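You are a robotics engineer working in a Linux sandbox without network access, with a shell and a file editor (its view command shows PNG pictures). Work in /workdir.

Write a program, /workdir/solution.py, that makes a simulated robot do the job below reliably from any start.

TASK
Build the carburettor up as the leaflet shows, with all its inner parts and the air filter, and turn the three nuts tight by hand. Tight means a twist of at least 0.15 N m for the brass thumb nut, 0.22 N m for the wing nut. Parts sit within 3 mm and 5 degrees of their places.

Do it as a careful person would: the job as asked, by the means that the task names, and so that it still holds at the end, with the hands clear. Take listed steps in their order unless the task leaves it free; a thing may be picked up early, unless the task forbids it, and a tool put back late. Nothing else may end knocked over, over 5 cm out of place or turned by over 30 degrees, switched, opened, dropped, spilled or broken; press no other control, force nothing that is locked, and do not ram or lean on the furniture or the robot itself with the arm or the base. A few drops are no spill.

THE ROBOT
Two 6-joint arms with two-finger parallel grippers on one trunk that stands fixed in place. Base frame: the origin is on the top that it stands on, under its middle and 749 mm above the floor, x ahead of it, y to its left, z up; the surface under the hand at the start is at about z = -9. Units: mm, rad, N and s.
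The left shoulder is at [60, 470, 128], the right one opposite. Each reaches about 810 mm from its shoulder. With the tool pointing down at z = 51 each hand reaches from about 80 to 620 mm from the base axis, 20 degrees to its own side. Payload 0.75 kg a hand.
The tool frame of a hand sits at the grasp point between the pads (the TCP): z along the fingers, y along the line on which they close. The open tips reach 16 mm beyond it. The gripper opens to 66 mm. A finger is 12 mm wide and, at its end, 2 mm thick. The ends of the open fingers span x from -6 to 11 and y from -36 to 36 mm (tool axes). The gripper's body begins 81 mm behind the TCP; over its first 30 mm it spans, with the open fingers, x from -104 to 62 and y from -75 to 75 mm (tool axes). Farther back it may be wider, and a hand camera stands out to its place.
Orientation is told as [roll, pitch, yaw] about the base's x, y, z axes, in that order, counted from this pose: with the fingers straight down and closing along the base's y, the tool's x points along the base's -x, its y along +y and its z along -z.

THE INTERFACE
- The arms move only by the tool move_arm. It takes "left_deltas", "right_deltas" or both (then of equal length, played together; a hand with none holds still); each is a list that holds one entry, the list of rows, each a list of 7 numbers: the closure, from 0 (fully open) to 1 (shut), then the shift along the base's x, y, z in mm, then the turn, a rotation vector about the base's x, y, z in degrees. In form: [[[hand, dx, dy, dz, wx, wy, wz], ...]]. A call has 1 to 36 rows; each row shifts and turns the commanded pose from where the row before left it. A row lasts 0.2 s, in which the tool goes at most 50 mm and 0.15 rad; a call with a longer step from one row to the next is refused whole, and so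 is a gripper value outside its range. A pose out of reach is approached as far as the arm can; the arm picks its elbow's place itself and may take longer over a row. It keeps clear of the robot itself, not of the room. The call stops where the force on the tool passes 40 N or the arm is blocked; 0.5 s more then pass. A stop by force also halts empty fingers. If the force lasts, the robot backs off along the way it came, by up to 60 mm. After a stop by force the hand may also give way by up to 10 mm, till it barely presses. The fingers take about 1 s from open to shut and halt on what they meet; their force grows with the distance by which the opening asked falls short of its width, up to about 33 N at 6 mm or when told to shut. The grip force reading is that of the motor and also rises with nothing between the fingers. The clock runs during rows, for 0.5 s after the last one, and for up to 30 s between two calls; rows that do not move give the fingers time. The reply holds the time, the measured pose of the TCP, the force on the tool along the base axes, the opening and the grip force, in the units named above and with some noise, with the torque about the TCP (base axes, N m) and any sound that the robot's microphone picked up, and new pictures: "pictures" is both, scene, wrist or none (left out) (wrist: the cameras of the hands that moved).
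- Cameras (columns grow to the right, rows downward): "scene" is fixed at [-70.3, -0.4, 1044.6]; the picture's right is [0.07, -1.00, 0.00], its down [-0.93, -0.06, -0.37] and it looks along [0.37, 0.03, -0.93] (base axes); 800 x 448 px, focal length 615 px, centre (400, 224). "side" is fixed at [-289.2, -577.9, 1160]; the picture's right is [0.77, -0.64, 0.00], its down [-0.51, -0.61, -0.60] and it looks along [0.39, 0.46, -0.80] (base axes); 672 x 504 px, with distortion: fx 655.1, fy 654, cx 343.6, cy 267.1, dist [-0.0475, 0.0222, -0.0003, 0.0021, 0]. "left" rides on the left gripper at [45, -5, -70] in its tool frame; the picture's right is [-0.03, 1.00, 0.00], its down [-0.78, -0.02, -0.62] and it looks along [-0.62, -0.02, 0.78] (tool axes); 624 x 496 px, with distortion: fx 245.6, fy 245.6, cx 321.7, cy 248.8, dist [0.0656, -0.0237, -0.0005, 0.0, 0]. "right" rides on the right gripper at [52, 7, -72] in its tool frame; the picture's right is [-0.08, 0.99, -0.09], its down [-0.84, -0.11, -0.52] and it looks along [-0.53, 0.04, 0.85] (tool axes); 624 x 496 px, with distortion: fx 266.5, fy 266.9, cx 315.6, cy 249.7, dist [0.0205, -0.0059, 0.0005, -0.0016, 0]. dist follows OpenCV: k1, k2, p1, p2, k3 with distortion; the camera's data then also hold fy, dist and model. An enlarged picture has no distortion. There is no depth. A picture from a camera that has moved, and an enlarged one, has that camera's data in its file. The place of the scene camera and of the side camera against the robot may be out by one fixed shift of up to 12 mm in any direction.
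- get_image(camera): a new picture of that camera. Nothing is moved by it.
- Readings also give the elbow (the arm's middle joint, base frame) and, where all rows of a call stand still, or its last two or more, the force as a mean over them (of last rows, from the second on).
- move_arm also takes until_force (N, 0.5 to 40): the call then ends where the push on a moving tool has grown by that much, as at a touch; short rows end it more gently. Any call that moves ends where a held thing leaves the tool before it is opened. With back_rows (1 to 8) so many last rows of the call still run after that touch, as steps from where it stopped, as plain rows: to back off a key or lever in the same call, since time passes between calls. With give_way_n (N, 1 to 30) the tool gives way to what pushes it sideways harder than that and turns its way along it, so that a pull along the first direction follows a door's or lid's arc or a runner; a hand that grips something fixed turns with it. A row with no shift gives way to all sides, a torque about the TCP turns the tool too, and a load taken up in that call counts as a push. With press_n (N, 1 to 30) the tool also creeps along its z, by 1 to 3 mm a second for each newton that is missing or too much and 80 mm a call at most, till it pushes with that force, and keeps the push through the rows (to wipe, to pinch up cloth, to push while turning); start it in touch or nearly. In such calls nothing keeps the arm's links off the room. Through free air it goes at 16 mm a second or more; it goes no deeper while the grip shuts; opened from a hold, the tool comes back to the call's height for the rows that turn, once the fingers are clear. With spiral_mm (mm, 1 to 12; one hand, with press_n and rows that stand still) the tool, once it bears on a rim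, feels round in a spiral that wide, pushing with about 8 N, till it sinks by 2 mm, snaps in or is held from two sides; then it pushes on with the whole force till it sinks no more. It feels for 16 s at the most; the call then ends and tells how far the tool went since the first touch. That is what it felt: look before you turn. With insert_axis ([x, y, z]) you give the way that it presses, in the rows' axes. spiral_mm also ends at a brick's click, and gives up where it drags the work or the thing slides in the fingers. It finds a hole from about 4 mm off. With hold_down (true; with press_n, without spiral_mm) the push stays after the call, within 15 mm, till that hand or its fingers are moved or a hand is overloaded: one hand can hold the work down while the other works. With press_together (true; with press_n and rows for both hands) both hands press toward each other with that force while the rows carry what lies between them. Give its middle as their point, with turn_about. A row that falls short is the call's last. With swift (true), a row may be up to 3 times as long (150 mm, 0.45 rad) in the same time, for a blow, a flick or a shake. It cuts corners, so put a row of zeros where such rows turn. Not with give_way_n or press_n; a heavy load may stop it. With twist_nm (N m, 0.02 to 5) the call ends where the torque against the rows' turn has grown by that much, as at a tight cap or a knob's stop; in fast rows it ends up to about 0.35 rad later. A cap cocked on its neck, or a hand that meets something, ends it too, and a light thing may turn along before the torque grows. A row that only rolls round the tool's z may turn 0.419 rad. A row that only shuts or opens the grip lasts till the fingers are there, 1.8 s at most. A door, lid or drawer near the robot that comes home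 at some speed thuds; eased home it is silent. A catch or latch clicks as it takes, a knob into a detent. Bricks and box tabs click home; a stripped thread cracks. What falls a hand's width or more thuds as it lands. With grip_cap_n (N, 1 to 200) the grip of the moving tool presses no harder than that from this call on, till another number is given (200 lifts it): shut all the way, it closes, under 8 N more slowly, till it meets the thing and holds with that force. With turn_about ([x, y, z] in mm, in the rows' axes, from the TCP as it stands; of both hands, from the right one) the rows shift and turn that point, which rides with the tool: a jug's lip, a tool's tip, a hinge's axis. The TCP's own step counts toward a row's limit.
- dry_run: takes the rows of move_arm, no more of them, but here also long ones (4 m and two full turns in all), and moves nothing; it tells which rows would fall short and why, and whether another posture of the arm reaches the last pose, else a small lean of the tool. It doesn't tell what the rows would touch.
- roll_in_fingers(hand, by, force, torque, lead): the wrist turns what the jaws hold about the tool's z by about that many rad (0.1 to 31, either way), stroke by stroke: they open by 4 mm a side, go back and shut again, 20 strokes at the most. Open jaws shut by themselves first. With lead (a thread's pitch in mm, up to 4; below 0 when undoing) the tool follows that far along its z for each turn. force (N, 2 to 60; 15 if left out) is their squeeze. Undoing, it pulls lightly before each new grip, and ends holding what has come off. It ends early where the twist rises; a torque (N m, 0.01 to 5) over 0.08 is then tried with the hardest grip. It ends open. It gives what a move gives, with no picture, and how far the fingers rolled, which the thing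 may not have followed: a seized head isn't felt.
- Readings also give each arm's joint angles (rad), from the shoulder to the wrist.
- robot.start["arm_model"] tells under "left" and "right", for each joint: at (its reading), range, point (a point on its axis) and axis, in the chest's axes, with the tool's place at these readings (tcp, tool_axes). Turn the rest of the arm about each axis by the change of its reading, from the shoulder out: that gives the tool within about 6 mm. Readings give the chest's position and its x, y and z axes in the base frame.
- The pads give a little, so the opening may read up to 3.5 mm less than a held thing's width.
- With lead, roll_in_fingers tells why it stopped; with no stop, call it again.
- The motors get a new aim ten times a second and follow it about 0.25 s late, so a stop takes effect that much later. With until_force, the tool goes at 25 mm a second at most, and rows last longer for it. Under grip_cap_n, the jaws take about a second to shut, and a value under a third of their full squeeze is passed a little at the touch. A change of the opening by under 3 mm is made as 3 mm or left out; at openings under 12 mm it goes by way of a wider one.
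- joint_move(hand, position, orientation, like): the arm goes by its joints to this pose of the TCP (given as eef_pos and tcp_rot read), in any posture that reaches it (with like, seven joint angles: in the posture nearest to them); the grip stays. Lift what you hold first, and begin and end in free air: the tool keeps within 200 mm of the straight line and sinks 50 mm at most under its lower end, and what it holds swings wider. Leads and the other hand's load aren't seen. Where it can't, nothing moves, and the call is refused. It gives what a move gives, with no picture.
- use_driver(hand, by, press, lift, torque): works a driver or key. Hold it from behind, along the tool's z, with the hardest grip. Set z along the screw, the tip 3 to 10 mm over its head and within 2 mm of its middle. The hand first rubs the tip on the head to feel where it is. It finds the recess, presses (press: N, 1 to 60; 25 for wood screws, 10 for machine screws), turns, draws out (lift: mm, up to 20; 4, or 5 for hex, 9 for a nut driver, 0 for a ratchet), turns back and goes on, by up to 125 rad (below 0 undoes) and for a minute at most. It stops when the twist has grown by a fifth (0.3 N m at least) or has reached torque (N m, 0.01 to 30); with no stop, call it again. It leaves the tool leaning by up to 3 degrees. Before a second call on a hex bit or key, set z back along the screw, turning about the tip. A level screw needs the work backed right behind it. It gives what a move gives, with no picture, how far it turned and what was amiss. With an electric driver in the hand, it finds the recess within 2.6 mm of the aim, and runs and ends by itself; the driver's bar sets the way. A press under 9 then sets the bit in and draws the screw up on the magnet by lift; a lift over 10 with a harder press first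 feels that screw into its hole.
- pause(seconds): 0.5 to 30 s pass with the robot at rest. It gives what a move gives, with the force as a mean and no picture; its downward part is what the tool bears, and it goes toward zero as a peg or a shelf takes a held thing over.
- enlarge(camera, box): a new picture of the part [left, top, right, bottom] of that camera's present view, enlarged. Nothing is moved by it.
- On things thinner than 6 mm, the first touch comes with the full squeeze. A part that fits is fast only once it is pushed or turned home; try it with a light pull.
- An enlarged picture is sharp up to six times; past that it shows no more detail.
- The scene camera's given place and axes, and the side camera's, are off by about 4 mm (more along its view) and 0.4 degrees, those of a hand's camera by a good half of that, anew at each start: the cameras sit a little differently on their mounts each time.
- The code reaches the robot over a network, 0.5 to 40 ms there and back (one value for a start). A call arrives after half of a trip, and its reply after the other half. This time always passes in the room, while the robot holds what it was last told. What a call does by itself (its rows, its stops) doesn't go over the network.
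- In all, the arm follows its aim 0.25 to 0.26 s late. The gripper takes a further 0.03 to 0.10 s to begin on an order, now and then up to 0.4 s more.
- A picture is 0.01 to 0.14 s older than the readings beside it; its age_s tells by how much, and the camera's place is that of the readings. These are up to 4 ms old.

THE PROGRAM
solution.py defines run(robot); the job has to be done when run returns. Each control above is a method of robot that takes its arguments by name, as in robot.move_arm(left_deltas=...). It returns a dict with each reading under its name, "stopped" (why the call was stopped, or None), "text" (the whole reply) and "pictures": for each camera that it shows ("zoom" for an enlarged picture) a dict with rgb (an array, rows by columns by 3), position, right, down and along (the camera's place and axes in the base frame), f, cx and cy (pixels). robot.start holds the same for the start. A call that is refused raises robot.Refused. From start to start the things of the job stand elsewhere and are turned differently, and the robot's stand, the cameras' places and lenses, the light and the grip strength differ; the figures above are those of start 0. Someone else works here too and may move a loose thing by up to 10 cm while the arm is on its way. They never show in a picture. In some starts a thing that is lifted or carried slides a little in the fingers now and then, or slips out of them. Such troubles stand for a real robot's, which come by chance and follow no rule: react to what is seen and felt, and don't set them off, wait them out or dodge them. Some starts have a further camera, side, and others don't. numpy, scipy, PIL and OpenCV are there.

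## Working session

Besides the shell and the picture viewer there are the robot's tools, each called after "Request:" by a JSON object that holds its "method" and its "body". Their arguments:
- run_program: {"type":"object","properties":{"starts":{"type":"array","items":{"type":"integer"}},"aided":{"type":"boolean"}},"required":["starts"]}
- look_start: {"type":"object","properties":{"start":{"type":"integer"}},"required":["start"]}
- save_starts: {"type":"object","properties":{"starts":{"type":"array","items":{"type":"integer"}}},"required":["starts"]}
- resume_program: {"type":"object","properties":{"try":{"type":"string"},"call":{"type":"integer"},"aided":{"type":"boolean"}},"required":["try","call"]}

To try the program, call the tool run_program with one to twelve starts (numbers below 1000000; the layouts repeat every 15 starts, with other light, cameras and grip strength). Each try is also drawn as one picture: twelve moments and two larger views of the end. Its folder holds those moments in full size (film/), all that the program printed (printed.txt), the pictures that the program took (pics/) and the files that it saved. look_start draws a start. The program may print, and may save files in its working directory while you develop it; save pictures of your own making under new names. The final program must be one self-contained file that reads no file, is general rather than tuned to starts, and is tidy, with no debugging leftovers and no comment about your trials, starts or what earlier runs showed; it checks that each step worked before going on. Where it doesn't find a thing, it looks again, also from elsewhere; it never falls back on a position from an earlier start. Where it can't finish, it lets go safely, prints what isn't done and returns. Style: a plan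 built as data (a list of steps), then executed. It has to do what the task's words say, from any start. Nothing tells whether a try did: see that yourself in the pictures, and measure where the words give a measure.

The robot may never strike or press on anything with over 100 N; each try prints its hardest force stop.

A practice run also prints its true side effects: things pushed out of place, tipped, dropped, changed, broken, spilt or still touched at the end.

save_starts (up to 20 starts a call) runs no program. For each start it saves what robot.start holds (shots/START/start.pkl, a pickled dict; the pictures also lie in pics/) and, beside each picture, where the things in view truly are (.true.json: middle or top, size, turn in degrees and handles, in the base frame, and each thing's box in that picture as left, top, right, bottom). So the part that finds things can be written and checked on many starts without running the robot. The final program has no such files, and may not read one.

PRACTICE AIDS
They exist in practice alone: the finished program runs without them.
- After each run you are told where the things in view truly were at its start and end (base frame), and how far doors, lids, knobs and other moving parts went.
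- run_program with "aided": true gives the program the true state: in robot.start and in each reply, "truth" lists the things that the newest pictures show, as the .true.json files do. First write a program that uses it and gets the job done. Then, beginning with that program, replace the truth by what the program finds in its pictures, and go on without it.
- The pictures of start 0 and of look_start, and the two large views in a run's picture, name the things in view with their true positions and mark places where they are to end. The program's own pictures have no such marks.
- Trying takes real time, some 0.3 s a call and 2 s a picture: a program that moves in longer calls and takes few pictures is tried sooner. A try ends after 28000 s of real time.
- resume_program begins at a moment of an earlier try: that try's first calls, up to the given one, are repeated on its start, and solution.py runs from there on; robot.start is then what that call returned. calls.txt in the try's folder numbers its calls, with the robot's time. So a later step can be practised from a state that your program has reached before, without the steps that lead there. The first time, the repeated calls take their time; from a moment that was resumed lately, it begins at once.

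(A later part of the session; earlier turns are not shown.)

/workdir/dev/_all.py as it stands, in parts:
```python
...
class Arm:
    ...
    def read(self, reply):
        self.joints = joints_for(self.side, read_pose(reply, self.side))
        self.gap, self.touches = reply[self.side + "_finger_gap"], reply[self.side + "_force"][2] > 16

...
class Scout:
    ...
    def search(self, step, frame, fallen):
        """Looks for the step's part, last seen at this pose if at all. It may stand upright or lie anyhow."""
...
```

```bash
cd /workdir && ./lg 044_start209 1 11 11 | grep -v -E "follow|line up|TEXT None" | cut -c1-200 | head -150
```

```text
89|STEP 11 top cover t=166 cpu=67
111|  pic 41 search [] [[ -92. -340. -5.] [ -62. -265. -5.] [ -78. -158. -5.]]
111|  pic 42 search [] [[412. 460. -5.] [-65. 30. -5.] [-40. 105. -5.]]
130|  TRACE 1 cpu=82
130|  pic 45 trace 0.12 [ -81.84 -377.25 49.21] lean 114
148|  TRACE 2 cpu=107
148|  pic 48 trace 0.02 [ -38.81 -306.71 53.2 ] lean 21
166|  TRACE 3 cpu=134
166|  pic 51 trace 0.17 [ -91.26 -118.1 51.31] lean 13
184|  TRACE 4 cpu=159
184|  pic 54 trace 0.04 [393.73 423.93 26.42] lean 8
203|  TRACE 5 cpu=187
203|  pic 57 trace 0.08 [-78.15 -18.92 48.47] lean 28
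221|  TRACE 6 cpu=212
221|  pic 60 trace 0.12 [-21. 105.68 49.95] lean 120
225|  pic 61 search [(0.59), (0.33)] [[ -75. -180. -5.] [ -12. -310. -5.] [-110. -130. -5.]]
227|  pic 62 confirm top cover 0.67 [ -74.06 -121.74 -1.85] [ 0.62 5.65 2.7 -0.33 -0.5 0.44]
227|  plan top cover 2.73 right [ 2.33 0.33 0.44 -0.92 1.05 2.16] tilt 43.72
229|  pic 63 inspect top cover 0.73 [-4.01 -1.74 -1.54 0.41 -0.73 -0.13] [0.57 0.16]
232|  pic 64 inspect top cover 0.74 [-0.51 -0.07 0.51 0.3 -0.06 0.16] [0.59 0.13]
239|  shut 38.10 of 37.71
241|    TEXT stopped in row 19 (right hand): the held thing left the tool; the commanded pose is now the measured one ['stopped in row 19 (right hand): the held thing left the tool; the commanded pose
241|MISHAP the right arm did not get there (stopped in row 19 (right hand): the held thing left the tool; the commanded pose is now the measured one)
242|  lost at [ 51.76 -109.92 167.05] 0.00
264|  TRACE 7 cpu=249
264|  pic 67 trace 0.47 [ 17.27 -109.87 35.05] lean 9
266|  pic 68 search [(0.67)] [[ 30. -118. -5.] [ 92. -115. -5.] [ -20. -82. -5.]]
268|  pic 69 confirm top cover 0.71 [ 22.44 -124.38 -1.32] [ 0.3 0.94 0.03 0.61 0.26 -0.12]
280|  plan top cover 3.25 right [ 2.13 0.22 0.65 -1.05 0.91 -0.94] tilt 43.78
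282|  pic 70 inspect top cover 0.77 [-4.7 -0.59 0.53 -0.82 0.07 -0.09] [0.64 0.22]
285|  pic 71 inspect top cover 0.75 [ 0.19 0.61 0.14 -0.01 -0.04 -0.01] [0.63 0.23]
290|  shut 38.10 of 37.71
292|    TEXT stopped in row 4 (right hand): the held thing left the tool; the commanded pose is now the measured one ['stopped in row 4 (right hand): the held thing left the tool; the commanded pose i
292|MISHAP the right arm did not get there (stopped in row 4 (right hand): the held thing left the tool; the commanded pose is now the measured one)
293|  lost at [ 51.47 -108.16 130.68] 0.00
315|  TRACE 8 cpu=285
315|  pic 74 trace 0.21 [ 20.88 -114. 66.82] lean 26
317|  pic 75 search [(0.66), (0.27)] [[ -12. -118. -5.] [ 72. -132. -5.] [ 30. -75. -5.]]
319|  pic 76 confirm top cover 0.69 [ 3.4 -131.4 -1.1] [ 0.82 0.74 0.6 0.15 0.24 -0.13]
331|  plan top cover 3.10 right [ 2.17 0.24 0.58 -0.96 1. 2.2 ] tilt 43.76
333|  pic 77 inspect top cover 0.73 [-3.74 -1.91 -2.49 0.01 -0.91 -0.15] [0.56 0.14]
336|  pic 78 inspect top cover 0.68 [-0.33 -0.02 0.06 0.45 0.07 0.28] [0.54 0.15]
341|  shut 38.10 of 37.71
343|    TEXT stopped in row 12 (right hand): the held thing left the tool; the commanded pose is now the measured one ['stopped in row 12 (right hand): the held thing left the tool; the commanded pose
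343|MISHAP the right arm did not get there (stopped in row 12 (right hand): the held thing left the tool; the commanded pose is now the measured one)
344|  lost at [ -13.9 -255.49 82.02] 0.00
366|  TRACE 9 cpu=320
366|  pic 81 trace 0.12 [ -22.73 -234.35 75.01] lean 26
368|  pic 82 search [(0.66)] [[ -18. -205. -5.] [ -75. -245. -5.] [ 45. -188. -5.]]
370|  pic 83 confirm top cover 0.71 [ -20.87 -201.75 -0.79] [ 0.31 -1.18 0.38 0.5 -1.65 -0.15]
370|  plan top cover 2.73 right [ 2.32 0.26 0.57 -0.74 1.25 2.44] tilt 45.38
372|  pic 84 inspect top cover 0.74 [-4.87 -0.78 -2.18 -0.19 0.64 0.06] [0.6 0.15]
375|  pic 85 inspect top cover 0.69 [-0.32 -0.05 0.29 -0.24 -0.24 -0.13] [0.56 0.13]
380|  shut 38.10 of 37.71
382|    TEXT stopped in row 30 (right hand): the held thing left the tool; the commanded pose is now the measured one ['heard: thud', 'stopped in row 30 (right hand): the held thing left the tool; the
382|MISHAP the right arm did not get there (stopped in row 30 (right hand): the held thing left the tool; the commanded pose is now the measured one)
383|  lost at [180.13 82.26 152.4 ] 0.00
406|  TRACE 10 cpu=356
406|  pic 91 trace 0.16 [140.42 172.79 99.57] lean 3
408|  pic 92 search [] [[230. 38. -5.] [308. 28. -5.] [265. -42. -5.]]
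427|  TRACE 11 cpu=388
427|  pic 95 trace 0.15 [247.8 4.93 51.39] lean 15
446|  TRACE 12 cpu=417
446|  pic 98 trace 0.13 [291.59 -0.81 38.18] lean 173
468|  TRACE 13 cpu=448
468|  pic 101 trace 0.12 [264.16 -48.18 47.87] lean 171
470|  pic 102 search [] [[265. 22. -5.] [345. -12. -5.] [205. 28. -5.]]
491|  TRACE 14 cpu=479
491|  pic 105 trace 0.08 [326.76 -13.75 44.27] lean 157
512|  pic 106 search [] [[ 230. 5. -5.] [ 282. 35. -5.] [ -95. -190. -5.]]
512|  pic 107 search [] [[418. 465. -5.] [-62. 28. -5.] [-40. 102. -5.]]
531|  TRACE 15 cpu=519
531|  pic 110 trace 0.01 [ -88.38 -222.4 50.7 ] lean 156
549|  TRACE 16 cpu=542
549|  pic 113 trace 0.04 [419.9 418.12 42.78] lean 23
569|  TRACE 17 cpu=568
569|  pic 116 trace 0.08 [-66.65 24.55 40.71] lean 111
587|  TRACE 18 cpu=592
587|  pic 119 trace 0.07 [-23.77 81.21 50.22] lean 114
589|  pic 120 search [] [[232. 8. -5.] [300. 25. -5.]]
591|  pic 121 search [] [[ 230. 2. -5.] [ 258. -102. -5.] [ 320. 28. -5.]]
612|  TRACE 19 cpu=634
612|  pic 124 trace 0.06 [ 244.3 -100.24 43.53] lean 23
614|  pic 125 search [] [[285. 50. -5.] [292. 272. -5.] [302. -15. -5.]]
616|  pic 126 search [] [[245. -35. -5.] [262. 38. -5.] [302. -15. -5.]]
618|  pic 127 search [] [[-118. -40. -5.] [-145. 30. -5.] [-178. -32. -5.]]
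620|  pic 128 search [] []
622|  pic 129 search [] [[238. 38. -5.]]
624|  pic 130 search [] [[290. 268. -5.]]
627|  pic 131 search [] [[ 245. -100. -5.] [ 310. -58. -5.] [ 215. -625. -5.]]
629|  pic 132 search [] []
631|  pic 133 search [] [[305. -18. -5.]]
633|  pic 134 search [] [[-145. 130. -5.] [-205. 145. -5.] [-158. 332. -5.]]
635|  pic 135 search [] []
637|  pic 136 search [] [[-248. -2. -5.] [-258. 212. -5.] [-218. 258. -5.]]
639|  pic 137 search [(0.37)] [[-195. -268. -5.] [-218. -210. -5.] [-230. -150. -5.]]
641|  pic 138 confirm top cover 0.15 [ 59.96 -404.54 0.1 ] [ 19.93 -29.84 7.99 -2.77 1.98 1.72]
643|  pic 139 search [] []
645|  pic 140 search [] [[ 395. -375. -5.] [ 332. -350. -5.]]
647|  pic 141 search [] []
649|  pic 142 search [] [[-245. 318. -5.] [-175. 348. -5.] [-150. 425. -5.]]
651|  pic 143 search [] []
653|  pic 144 search [] []
655|  pic 145 search [] []
657|  pic 146 search [] [[ 500. -305. -5.] [ 438. -372. -5.] [ 528. -240. -5.]]
659|  pic 147 search [] [[-228. 305. -5.]]
661|  pic 148 search [] [[-250. -358. -5.] [-150. -435. -5.] [-150. -375. -5.]]
663|  pic 149 search [] [[ 300. -310. -5.] [ 318. -522. -5.] [ 300. -462. -5.]]
665|  pic 150 search [] [[ 430. -400. -5.] [ 330. -478. -5.] [ 382. -448. -5.]]
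668|  pic 151 search [] [[-190. -402. -5.] [-245. -448. -5.] [-188. -475. -5.]]
668|MISHAP the top cover is nowhere to be seen
672|RESULT 2 left
672|END t=1557 cpu=762
```

```bash
cd /workdir && cat src/25_parts.py; sed -n 1,200p src/70_planning.py
```

```text
# ---------------------------------------------------------------------------------------------
# The parts, at scale 1: z up from the foot (the body: from its top face), x along the body
# ---------------------------------------------------------------------------------------------

ROUND = 24
FIRM = 200.0


@dataclass
class Grip:
    """Where the fingertips hold a part. They close along its y, turned by roll or pitch, and by yaw."""
    width: float
    z: float
    x: float = 0.0
    y: float = 0.0
    yaw: float = 0.0
    roll: float = 0.0
    pitch: float = 0.0
    room: float = 7.0
    cost: float = 0.0


@dataclass(eq=False)
class Kind:
    """A kind of part.

    turns: how many ways round it looks the same. mark: a round feature to search for first.
    sway: how far it may lean after a fall. push and twist: what it takes to make it fast.
    """
    name: str
    colours: str
    prisms: list
    grips: list = ()
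    turns: int = ROUND
    mark: list = None
    mark_play: float = 3.0
    twin_marks: bool = False
    levels: tuple = (0,)
    sway: float = np.pi
    squeeze: float = FIRM
    push: float = 0.0
    twist: float = 0.0
    weight: float = 0.03


def end_on(length, side=1):
    """A grip on the top and the foot of a part that lies on its side."""
    return Grip(length, length / 2, y=2.5 * side, roll=side * np.pi / 2, room=5, cost=20)


ALONG_X, ALONG_Y = (0, np.pi / 2, 0), (np.pi / 2, 0, 0)
DECK, CHAMBER, HORN = Outline(69, 49, 8), Outline(38.1, 15.1, y=29), upright(y=-25)

BODY = Kind("body", "grey", [
    Prism(-30, 0, DECK, (*pair(18.15, 23, -25), *pair(8.4, 53, -9), *pair(4.3, 12, 1), CHAMBER), blind=True),
    *[Prism(0, 25.7, stud) for stud in pair(2.95, 57, 34)], Prism(-72, -66, Outline(79, 61))],
    turns=1, mark=[Prism(0, 0, circle(18.15, 23, -25))], mark_play=4, twin_marks=True, levels=(72,))
CHOKE = Kind("choke tube", "grey", [tube(0, 30.3, 17.75, 14.2, 0.75)], [Grip(35.2, 22), end_on(30)], sway=1.6)
BOOSTER = Kind("booster venturi", "brass", [
    tube(5, 15.2, 17.6, 13, 0.65), tube(1.6, 14.9, 6, 3.9), tube(0, 5, 12.9, 11.5),
    *[Prism(11, 13.4, Outline(3.3, 1.1, x=9.5), frame=upright(yaw=k * 120 * DEG)) for k in range(3)]],
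    [Grip(35.2, 8), end_on(15)], turns=3, mark=[tube(5, 15, 17.6, 13)])
EMULSION = Kind("emulsion tube", "brass", [tube(0, 24.9, 4), tube(24.9, 36.3, 6, 0, 0.8)],
                [Grip(12, 29), end_on(36.3)])
SPRING = Kind("pump spring", "grey", [tube(0, 16, 7.5, 6.05)], [Grip(15.5, 11), end_on(16)],
              sway=1.6, squeeze=15)
PLUNGER = Kind("pump plunger", "grey brass", [tube(0, 9.1, 7.6, 0, 0.65), tube(12, 21, 6, 0, 0.65)],
               [Grip(12, 14), end_on(21)], push=13)
STRAINER = Kind("fuel strainer", "white", [tube(0, 25, 7.5), tube(25, 35.6, 7.85)],
                [Grip(15.7, 29), end_on(35.6)], squeeze=12)
FLOAT = Kind("float", "brass", [
    tube(-35.9, 18.5, 13.9, 0, 1.9, pose((0, 0, 15.5), ALONG_X) @ np.diag([1.1, 1, 1, 1])),
    Prism(21.7, 22.8, Outline(7.7, 7.9, x=26.2)), tube(-13.4, 13.4, 1.25, frame=pose((33.9, 0, 23), ALONG_Y))],
    [Grip(27.4, 12, x=-3), end_on(30.6), end_on(30.6, -1),
     *[Grip(54.4, z, -8.7, 8.5 * side, np.pi / 2, pitch=pitch * side, room=5, cost=12)
       for z, pitch in ((10, 0.8), (21, 2.4)) for side in (-1, 1)]],
    turns=1, mark=[Prism(15, 16, circle(13.9, -9))], mark_play=16, sway=1.7, squeeze=15)
GASKET = Kind("gasket", "green", [
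    Prism(0, 1.6, DECK, (*pair(18.4, 23, -25), *pair(8.75, 53, -9), *pair(6.6, 12, 1),
                         *pair(3.55, 57, 34), CHAMBER))],
    [*[Grip(21, -3, x=x, y=3.4, room=5) for x in (-23, 23)],
     Grip(30.9, -3, x=53.5, y=21, yaw=np.pi / 2, room=5, cost=12)],
    turns=1, mark=[Prism(0, 1.6, circle(18.4, 23, -25))], mark_play=6, twin_marks=True, levels=(11, 0),
    sway=0.5, squeeze=12)
COVER = Kind("top cover", "grey", [
    Prism(0, 11.9, DECK, (*pair(18.8, 23, -25), *pair(9, 53, -9), *pair(3.5, 57, 34))),
    Prism(11.9, 15, Outline(40.4, 18.2, y=28.6)), Prism(11.9, 17, circle(60.8), pair(18.8, 23, 0), frame=HORN),
    tube(17, 22, 44, 42.3, frame=HORN), Prism(17, 35.4, Outline(3, 19.5), frame=HORN),
    tube(34, 76.2, 2.95, 0, 1, HORN)],
    [Grip(39, 25, y=-25), Grip(6, 23, y=-15, yaw=np.pi / 2, cost=0.5)],
    turns=1, mark=[tube(17, 17, 60.8, frame=HORN), tube(22, 22, 43, frame=HORN)], mark_play=5,
    sway=0.5, weight=0.3)
THUMB_NUT = Kind("thumb nut", "brass", [tube(0, 5.4, 6.8, 3.3), tube(5.4, 18.3, 9.85, 3.3)],
                 [Grip(19.4, 9), end_on(18.3)], twist=0.15)
FILTER = Kind("filter element", "orange brass",
              [tube(0, 3.3, 59.5, 45.5), tube(3.3, 33.7, 59.4, 47.4), tube(33.7, 38, 59.5, 45.5)],
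              [Grip(14, 24, y=52.5)], sway=0.6, squeeze=15)
LID = Kind("filter lid", "grey",
           [tube(0, 5, 44), tube(5, 6.2, 62), tube(6.2, 16.9, 18.9, 0, 1.5), tube(16.9, 16.9, 3.8)],
           [Grip(37.4, 9.5)], sway=0.7)
WING_NUT = Kind("wing nut", "grey", [
    tube(0, 9.9, 7.4, 3.35, 0.6),
    *[Prism(-3.5, 3.5, Outline(6.1, 1.45), frame=upright(yaw=yaw) @ pose((10.4, 0, 10), (0, -0.95, 0)))
      for yaw in (0, np.pi)]],
    [Grip(14.8, 4.5), Grip(33.5, 7.5, yaw=np.pi / 2, cost=5),
     *[Grip(33, 6, yaw=np.pi / 2 + skew, cost=9) for skew in (-0.3, 0.3)]],
    turns=2, mark=[tube(0, 9.9, 7.4, 3.35)], twist=0.22)

RACK_SLOTS = [(EMULSION, upright(-55, 0, 4)), (EMULSION, upright(-19, 0, 4)),
              (SPRING, upright(19, 0, 4)), (PLUNGER, upright(57, 0, 4))]
RACK = Kind("rack", "wood", [
    Prism(0, 4, Outline(81.5, 14.7)),
    Prism(4, 9.7, Outline(72, 14.7), (circle(5, -55), circle(5, -19), circle(8.6, 19), circle(8.8, 57)))],
    turns=1, mark=[tube(9, 10, 12)], mark_play=60)


# ---------------------------------------------------------------------------------------------
# Planning: how to hold a part, where to look from and which way to go
# ---------------------------------------------------------------------------------------------

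NEVER = np.inf
RELEASE = 8.0
TILTS = np.r_[0, np.outer([10, *range(20, 181, 8)], (-1, 1)).ravel()] * DEG


def crowding(distance, enough):
    return NEVER if distance < 0 else 3 * max(0, 1 - distance / enough) ** 2


def strain(side, tool):
    """The cost of a posture: it grows towards the arm's foot and the ends of its joints and reach."""
    joints = joints_for(side, tool)
    margin = np.minimum(joints - JOINT_RANGE[0], JOINT_RANGE[1] - joints).min()
    wrist, *knuckles = apply(tool, [(0, 0, -199.8), (0, 34, -46), (0, -34, -46)]) - SHOULDERS[side]
    if margin < 0.06 or norm(wrist) > 596:
        return NEVER
    return (crowding(norm(np.add(knuckles, (0, 0, 88)), axis=1).min() - 150, 30) + max(0, 0.25 - margin) * 12
            + max(0, norm(wrist) - 555) / 15 + 0.05 * joints[5] ** 2 + 0.3 * joints[3] ** 2)


def clearances(bench, obstacles, tools, gap, load=None):
    """For each of these poses, the distance of the hand and its load from obstacles and bench."""
    points = Hand(gap).skin
    margins = np.clip(-0.12 * points[:, 2], 0, 8)
    if load:
        skin = apply(load.frame, bench.solid(load.kind).skin)
        points, margins = np.r_[points, skin], np.r_[margins, np.zeros(len(skin))]
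    points, margins = np.concatenate([apply(tool, points) for tool in tools]), np.tile(margins, len(tools))
    least = 3 * (points[:, 2] - margins - bench.level + 3)
    apart = cdist([apply(frame, solid.middle) for solid, frame in obstacles], points)
    for (solid, frame), distances in zip(obstacles, apart) if least.min() > -20 else ():
        distances -= solid.radius
        near = distances < NEAR
        if near.any():
            distances[near] = solid.distance(frame, points[near])
        least = np.minimum(least, distances - margins)
    return least.reshape(len(tools), -1).min(1)


def clearance(*scene):
    return clearances(*scene).min()


def cheapest(options, further_cost):
    """The best of the (cost, option) pairs, once the costly further cost is added."""
    best = (NEVER, None)
    for cost, option in sorted(options, key=itemgetter(0)):
        if cost >= best[0]:
            break
        best = min(best, (cost + further_cost(option), option), key=itemgetter(0))
    return best


def holds(kind, scale):
    """The ways to hold a part: cost, grip and the tool's pose in the part's frame."""
    for grip in kind.grips:
        centred = grip.x == grip.y == 0 and kind.turns % 2 == 0
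        pinch = scaled(upright(grip.x, grip.y, grip.z, grip.yaw), scale) @ pose(turn=(grip.roll, grip.pitch, 0))
        for way in all_ways(pinch, 1 if centred else 2):
            for tilt in TILTS[np.abs(TILTS) < (0.1 if grip.pitch else 0.4 if grip.roll else kind.sway + 0.3)]:
                slant = abs(np.sin(tilt))
                past = pose((-0.22 * grip.width * slant ** 2 * np.sin(tilt), 0, 5 * slant), (0, tilt, 0))
                tip = pose((-3.4 * (slant if kind.twist else 1), 0, -16))
                yield grip.cost + 2 * abs(tilt), grip, way @ past @ FINGERS_DOWN @ tip


def all_ways(frame, turns):
    return [frame @ upright(yaw=2 * np.pi * k / turns) for k in range(turns)]


def hover_height(bench, thing, tool):
    """How far above this pose the open hand is clear of the thing."""
    return apply(thing.frame, bench.solid(thing.kind).skin)[:, 2].max() - apply(tool, FINGERTIP)[2] + 22


def above(arm, tool, height):
    """The pose so far above this one; close to the arm's foot it lies a little farther out."""
    outward = (apply(tool, FINGERTIP) - SHOULDERS[arm.side]) * (1, 1, 0)
    return pose(unit(outward) * np.clip(120 + 0.8 * height - norm(outward), 0, height / 2)) @ raised(tool, height)


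def opening(bench, thing, grip, tools):
    """The clearance and the gap with which the fingers get past the things around this one."""
    gaps = grip.width * bench.scale + np.array([2 * grip.room, 7, 4])
    for gap in gaps:
        distance = clearance(bench, bench.things(but=thing), [raised(tool, 2) for tool in tools], gap)
        if not -8 < distance < 1:
            break
    return distance if gap == gaps[0] else min(distance, 1), gap


def plan_pick(bench, thing, arm, grip, hold):
    """Cost and pose of the tool for taking the thing with this hold, from above and with level jaws."""
    tools = [frame @ hold for frame in all_ways(thing.frame, thing.kind.turns)]
    ways = [[above(arm, tool, share * hover_height(bench, thing, tool)) for share in (0, 0.4, 1)]
            for tool in tools if tool[2, 2] < -0.55 and abs(tool[2, 1]) < 0.5]
    close_to_robot = norm((thing.frame[:3, 3] - SHOULDERS[arm.side])[:2]) < 200 or norm(thing.frame[:2, 3]) < 140

    def further_cost(way):
        unlike = [norm(difference(way[0], tool) / (30, 30, 30, 0.3, 0.3, 0.6)) for tool in bench.failed_grasps]
        cost = crowding(opening(bench, thing, grip, way)[0], 14) + 8 * abs(way[0][2, 1])
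        if cost < NEVER and thing in bench.loose and close_to_robot:
            cost += 2 * crowding(arm.leeway(way[::-1]), 14)
        return cost + 7 * np.exp(-np.square(unlike)).sum()

    cost, way = cheapest([(max(strain(arm.side, way[0]), strain(arm.side, raised(way[-1], 30))), way)
                          for way in ways], further_cost)
    return cost, way and way[0]


def release_height(bench, obstacles, tool, gap):
    """How far above this pose the fingers have to let go, and their clearance there."""
    for heights in np.split(np.arange(0, 23, 1.5), [1, 6]):
        distances = clearances(bench, obstacles, [raised(tool, height) for height in heights], gap)
        for height, distance in zip(heights, distances):
            if distance > 0.8:
                return height, distance
    return height, distance


def plan_place(bench, step, arm, grip, hold):
    """Cost and pose of the part, among those that look the same, for seating it with this hold."""
    gap, hover = grip.width * bench.scale + RELEASE, step.depth * bench.scale + 30
    kind, obstacles = step.kind, bench.things()
    steepest = (8 if kind.twist else 40 if kind.push else 64) * DEG
    if lean_of(hold @ FINGERS_DOWN) > steepest or kind.twist and grip != kind.grips[0]:
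        return NEVER, None

    def further_cost(frame):
        height, distance = release_height(bench, obstacles, frame @ hold, gap)
        return height / 2 + crowding(distance, 6) if height < step.depth - 2.5 else NEVER

    return cheapest([(max(strain(arm.side, frame @ hold), strain(arm.side, raised(frame @ hold, hover))), frame)
                     for frame in all_ways(bench.seat(step), kind.turns)], further_cost)


def plan_grasp(bench, thing, onward):
    """Cost and the best arm, grip and pose of the tool; onward(arm, grip, hold) plans what follows."""
    best = (NEVER, None)
    for cost, grip, hold in sorted(holds(thing.kind, bench.scale), key=itemgetter(0)):
        for arm in bench.arms.values():
            picking, tool = plan_pick(bench, thing, arm, grip, hold) if cost < best[0] else (NEVER, None)
            if cost + picking < best[0]:
                best = min(best, (cost + picking + onward(arm, grip, hold)[0], (arm, grip, tool)), key=itemgetter(0))
    if thing in bench.loose: dbg("  plan", thing.kind.name, best[0], *((best[1][0].side, joints_for(best[1][0].side, best[1][2]), "tilt", lean_of(best[1][2] @ FINGERS_DOWN) / DEG) if best[1] else ()))  #D
    return best


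def resting(solid, frames, attitudes):
    """Poses in which the solid is set down at the frames in these attitudes, facing one way or another."""
    return [raised(frame @ way @ attitude, -apply(attitude, solid.skin)[:, 2].min())
            for frame in frames for way in all_ways(pose(), 8) for attitude in attitudes]


def stopovers(bench, step, now):
    """Where and how to set a part down for a better grip, each with the cost of going on from there.

    Let go with a small lean, a part falls upright. A toppled one that can't be turned that far in
    one go is laid in the open, on its side or as it lies now, to be taken at a slant from its top.
    """
    kind, solid = step.kind, bench.solid(step.kind)

    def feasible(frames, onward, most):
        places = ((plan_grasp(bench, Thing(kind, frame), onward)[0], frame) for frame in frames)
        return list(islice((place for place in places if place[0] < NEVER), most))

    def leaning(angle):
        return [pose(turn=(side * angle, 0, 0)) for side in (1, -1)[:1 + (kind.turns == 1)]]

    def at_a_slant(cost, lean):
        return lambda arm, grip, hold: (cost if lean_of(hold @ FINGERS_DOWN) < lean - 0.58 else NEVER, None)

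    spots = bench.free_spots(solid.radius + 18)
    nearness = 1 / np.max([norm(spots - place, axis=1) for place in SHOULDERS.values()], axis=0)
    frames = [pose(spots[k], bench.body[:3, :3]) for k in peaks(nearness, spots, 40, 45)]
    places = feasible((frame @ way for frame in frames for way in ways_round(kind, np.pi / 2)),
                      partial(plan_place, bench, step), 10)
    if lean_of(now) > 0.3 and kind.sway > 1.5:
        foot = solid.skin[solid.skin[:, 2] < solid.skin[:, 2].min() + 0.2, 1].max()
        safe = min(0.65 * np.arctan2(foot, solid.middle[2]), 0.5)
        places += [(cost + 8 * share, way) for cost, frame in places[::2] for share in (0.5, 1)
                   for way in resting(solid, [frame], leaning(share * safe))]
        places += feasible(resting(solid, frames[:5], leaning(1.68)), at_a_slant(20, 1.68), 16)
        places += feasible(resting(solid, frames[:5], [pose(turn=now[:3, :3])]), at_a_slant(40, lean_of(now)), 12)
    return [(cost, Thing(kind, frame)) for cost, frame in places]


def plan_stopover(bench, places, arm, grip, hold):
    """Cost and pose of the tool for setting a part down at the best of these places."""
    cost, thing = cheapest(places, lambda one: plan_pick(bench, one, arm, grip, hold)[0])
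    return cost, thing and plan_pick(bench, thing, arm, grip, hold)[1]


def plan_nudge(bench, thing):
    """An arm and the poses through which its shut fingers push a thing towards the open bench."""
    middle, solid, others = bench.middle(thing), bench.solid(thing.kind), bench.things(but=thing)
```

```bash
cd /workdir && cat > dev/covers.py <<'EOF'
import glob,re
for f in sorted(glob.glob('/workdir/runs/0[2-4]*/log.txt')):
    L=open(f).read(); m=re.search(r'STEP 11 ',L)
    if not m: continue
    e=re.search(r'STEP 12 ',L); T=L[m.start():e.start() if e else None].splitlines(); out=[]; st=0; force=''
    for i,l in enumerate(T):
        if 'plan top cover' in l and 'tilt' in l: cur=l.split('cover')[1].split()[1][0]+' tilt '+l.split()[-1]; st=1
        elif st==1 and '|  shut' in l:
            fs=[x.split()[-1] for x in T[i:i+6] if 'reply' in x]
            cur+=' w '+l.split('shut')[1]+' F '+','.join(fs); st=2
        elif st==2 and (' load ' in l or 'MISHAP' in l): print(f.split('/')[-2],cur,'->',l.split('|')[2][-60:]); st=0
EOF
python dev/covers.py | cut -c1-170
```

```text
021_start0 r tilt 10.23 w  39.40 of 38.84 F 32.80,0.00 ->   pic 269 load 0.70 [-0.08 1.51 -0.57 0.37 0.02 -0.02]
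022_start0 r tilt 10.23 w  39.60 of 38.80 F 33.00,0.20 ->   pic 257 load 0.68 [ 0.8 1.54 -0.97 0.67 0.08 0.14]
022_start1 r tilt 28.01 w  36.90 of 36.31 F 27.80,0.20 ->   pic 312 load 0.60 [ 0.31 0.82 0.43 1.24 -0.16 0.18]
023_start107 r tilt 19.79 w  38.20 of 37.48 F 26.00,0.00 ->   pic 350 load 0.68 [ 0.56 1.76 -0.72 0.67 -0.46 0.13]
023_start109 r tilt 20.20 w  38.10 of 37.32 F 32.70,0.00 ->   pic 269 load 0.66 [-0.29 0.35 0.01 0.34 -0.14 0.2 ]
023_start111 r tilt 20.38 w  37.00 of 36.43 F 33.20,0.10 ->   pic 297 load 0.68 [-0.32 1.08 -0.13 0.21 -0.1 0.44]
025_start10 r tilt 28.29 w  38.60 of 38.02 F 25.60,0.00 -> MISHAP the top cover is not seen in its seat
025_start8 r tilt 20.31 w  37.40 of 36.89 F 33.00,32.90 -> MISHAP dropped for a test
025_start8 r tilt 20.87 w  37.40 of 36.89 F 32.80,32.60 ->   pic 314 load 0.70 [ 0.14 -0.1 0.14 -0.11 0.04 0.39]
027_start128 r tilt 20.07 w  37.60 of 36.85 F 32.30,33.40 ->   pic 288 load 0.63 [ 0.38 -0.81 0.2 0.17 -0.7 0.02]
027_start130 r tilt 28.50 w  38.50 of 37.95 F 32.60,0.00 ->   pic 335 load 0.50 [-1.31 -2.67 -6.72 0.15 1.65 0.08]
028_start125 r tilt 10.33 w  37.00 of 36.47 F 29.80,0.10 ->   pic 329 load 0.68 [ 0.3 0.57 -0.58 0.29 -0.45 0.11]
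028_start128 r tilt 20.18 w  37.60 of 36.89 F 32.80,0.00 ->   pic 369 load 0.61 [ 1.44 0.63 0.8 0.57 -0.06 0.54]
028_start129 r tilt 10.66 w  38.60 of 37.95 F 32.80,0.00 ->   pic 337 load 0.60 [-0.35 0.33 0.27 0.26 -0.15 0.41]
028_start130 r tilt 28.46 w  38.50 of 37.95 F 32.40,32.90 ->   pic 329 load 0.68 [0.64 0.76 0.66 0.08 0.34 0.21]
028_start134 r tilt 44.21 w  38.20 of 37.52 F 33.20,0.00 ->   pic 284 load 0.66 [ 0.56 -1.9 -0.05 0.05 0.27 -0.05]
029_start135 r tilt 10.00 w  39.40 of 38.73 F 32.90,0.10 ->   pic 248 load 0.37 [-0.57 2.23 -1.44 0.03 0.08 0.4 ]
029_start137 r tilt 20.32 w  38.30 of 37.44 F 28.10,0.10 ->   pic 296 load 0.62 [-0.33 1.31 -0.13 0.17 -0.34 0.38]
029_start138 r tilt 8.33 w  37.80 of 36.97 F 26.10,0.10 ->   pic 281 load 0.68 [-0.41 1.37 -1.23 0.61 0.54 0.05]
029_start139 r tilt 20.43 w  38.10 of 37.52 F 22.90,0.10 ->   pic 449 load 0.47 [-0.14 1.27 0.47 0.5 -0.47 -0.36]
029_start141 r tilt 20.39 w  37.10 of 36.39 F 23.00,0.00 ->   pic 333 load 0.68 [-0.08 1.53 -0.57 0.22 0.25 0.64]
029_start146 r tilt 0.34 w  38.50 of 37.91 F 33.20,0.00 ->   pic 351 load 0.64 [ 0.39 0.26 -0.35 0.38 0.28 0.48]
029_start147 r tilt 10.60 w  37.40 of 36.85 F 28.10,0.00 ->   pic 297 load 0.70 [-0.16 1.06 -0.58 0.4 0.03 -0.11]
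034_start156 r tilt 19.89 w  37.00 of 36.39 F 30.50,0.00 ->   pic 333 load 0.69 [-0.16 1.42 -0.32 0.04 -0.04 0.38]
034_start158 r tilt 20.03 w  37.50 of 36.89 F 26.80,0.10 ->   pic 297 load 0.65 [-0.2 0.13 -0.41 -0.35 -0.06 0.36]
034_start160 r tilt 27.73 w  38.60 of 37.95 F 27.90,28.20 ->   pic 325 load 0.69 [ 0.07 0.14 0.75 -0.21 -0.14 -0.08]
034_start162 r tilt 10.36 w  37.60 of 36.78 F 28.80,0.00 ->   pic 272 load 0.70 [-0.03 0.66 -0.21 0.29 -0.16 -0.25]
036_start150 r tilt 10.58 w  39.50 of 38.84 F 33.50,0.10 ->   pic 313 load 0.67 [-0.4 1.85 -0.45 0.07 -0.1 0.31]
036_start151 r tilt 27.65 w  36.70 of 36.19 F 32.70,0.00 -> g left the tool; the commanded pose is now the measured one)
036_start152 r tilt 19.86 w  38.20 of 37.44 F 28.20,0.10 ->   pic 260 load 0.72 [ 0.26 1.02 -0.09 0.07 -0.16 0.13]
036_start153 r tilt 10.11 w  7.10 of 5.68 F 32.80,33.40 ->   pic 261 load 0.61 [ 0.61 0.27 -0.17 -0.23 0.12 -0.07]
036_start154 r tilt 20.25 w  38.10 of 37.44 F 32.20,0.10 ->   pic 253 load 0.69 [0.13 0.15 0.18 0.23 0.16 0.27]
036_start155 r tilt 9.94 w  37.10 of 36.50 F 33.00,0.00 ->   pic 317 load 0.61 [ 0.69 -0.09 0.56 0.38 -0.26 0.13]
036_start157 r tilt 18.71 w  36.90 of 36.39 F 33.50,0.10 ->   pic 357 load 0.74 [0.04 0.32 0.24 0.34 0.11 0.57]
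036_start159 r tilt 9.86 w  38.60 of 37.91 F 33.30,0.10 ->   pic 349 load 0.66 [ 0.2 0.49 0.15 0.62 -0.2 0.34]
037_start161 r tilt 0.80 w  38.60 of 37.87 F 33.10,0.00 -> MISHAP dropped for a test
037_start161 r tilt 3.26 w  38.60 of 37.87 F 32.90,33.20 ->   pic 374 load 0.64 [ 0.34 0.54 0.63 0.74 0.51 -0.06]
037_start163 r tilt 0.51 w  38.50 of 37.91 F 33.50,0.00 -> MISHAP dropped for a test
037_start163 r tilt 0.32 w  38.50 of 37.91 F 32.90,33.10 ->   pic 342 load 0.68 [-0.18 0.86 -0.41 0.65 -0.08 -0.12]
037_start171 r tilt 20.29 w  37.00 of 36.43 F 24.70,25.10 ->   pic 324 load 0.69 [ 0.48 0.27 0.53 -1.11 -0.21 -0.05]
040_start166 r tilt 28.40 w  36.80 of 36.27 F 32.70,0.00 ->   pic 265 load 0.64 [-0.58 -0.45 0.58 -0.47 0.04 0.23]
040_start173 r tilt 20.12 w  37.50 of 36.82 F 31.40,0.00 ->   pic 269 load 0.70 [ 0.4 -0.49 0.21 0.04 -0.38 0.28]
040_start175 r tilt 28.13 w  38.70 of 37.95 F 24.90,24.90 ->   pic 264 load 0.67 [-0.25 0.4 0.9 0.02 -0.38 0.18]
040_start176 r tilt 0.41 w  38.60 of 37.83 F 26.90,0.10 ->   pic 245 load 0.65 [0.81 0.72 0.48 0.58 0.25 0.2 ]
040_start178 r tilt 0.15 w  7.40 of 5.83 F 32.90,33.20 ->   pic 265 load 0.47 [ 0.16 0.27 -0.03 0.52 0.02 0.88]
040_start178 r tilt 0.00 w  38.60 of 37.91 F 33.10,0.10 ->   pic 427 load 0.52 [ 0.09 -0.68 0.47 0.58 -0.13 0.03]
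040_start178 r tilt 8.46 w  7.40 of 5.84 F 32.90,32.90 ->   pic 561 load 0.52 [-0.46 0.21 -0.02 0.25 -0.02 0.16]
040_start178 r tilt 9.70 w  7.40 of 5.84 F 32.40,33.40 ->   pic 676 load 0.53 [-0.22 -1.16 -0.63 0.23 -0.21 -0.04]
040_start179 r tilt 44.18 w  38.40 of 37.44 F 26.10,0.00 ->   pic 293 load 0.70 [-0.58 -2.39 -0.96 0.79 0.34 0.51]
040_start186 r tilt 19.76 w  37.00 of 36.39 F 32.70,0.10 ->   pic 353 load 0.68 [ 0.07 1.12 -0.11 0.47 -0.22 0.26]
040_start191 r tilt 0.36 w  38.80 of 37.91 F 28.10,0.10 ->   pic 381 load 0.68 [-0.59 -0.42 -0.09 0.31 0.03 -0.29]
041_start178 r tilt 0.32 w  38.60 of 37.91 F 32.50,0.00 ->   pic 6 load 0.71 [-0.29 -0.27 0.45 0.22 -0.08 -0.07]
044_start196 r tilt 28.32 w  36.80 of 36.23 F 31.90,0.10 ->   pic 58 load 0.64 [ 0.1 -0.23 0.81 0.32 0.49 0.14]
044_start209 r tilt 43.72 w  38.10 of 37.71 F 33.00,22.10 -> g left the tool; the commanded pose is now the measured one)
044_start209 r tilt 43.78 w  38.10 of 37.71 F 32.70,26.10 -> g left the tool; the commanded pose is now the measured one)
044_start209 r tilt 43.76 w  38.10 of 37.71 F 32.90,23.70 -> g left the tool; the commanded pose is now the measured one)
044_start209 r tilt 45.38 w  38.10 of 37.71 F 33.20,22.60 -> g left the tool; the commanded pose is now the measured one)
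044_start211 r tilt 27.76 w  36.70 of 36.19 F 31.00,0.00 ->   pic 47 load 0.69 [-0.18 0.05 0.25 0.02 0.28 -0.11]
044_start220 r tilt 28.01 w  38.60 of 37.95 F 30.80,0.10 ->   pic 46 load 0.67 [-0.45 -0.19 0.65 -0.04 0.08 -0.05]
044_start224 r tilt 43.84 w  38.50 of 37.36 F 27.10,0.00 ->   pic 43 load 0.65 [-0.44 -0.5 -0.78 1.5 0.21 0.3 ]
044_start239 r tilt 43.67 w  38.30 of 37.75 F 22.80,0.00 ->   pic 49 load 0.63 [ 1.1 0.2 -1.98 1.54 0. 0.47]
```

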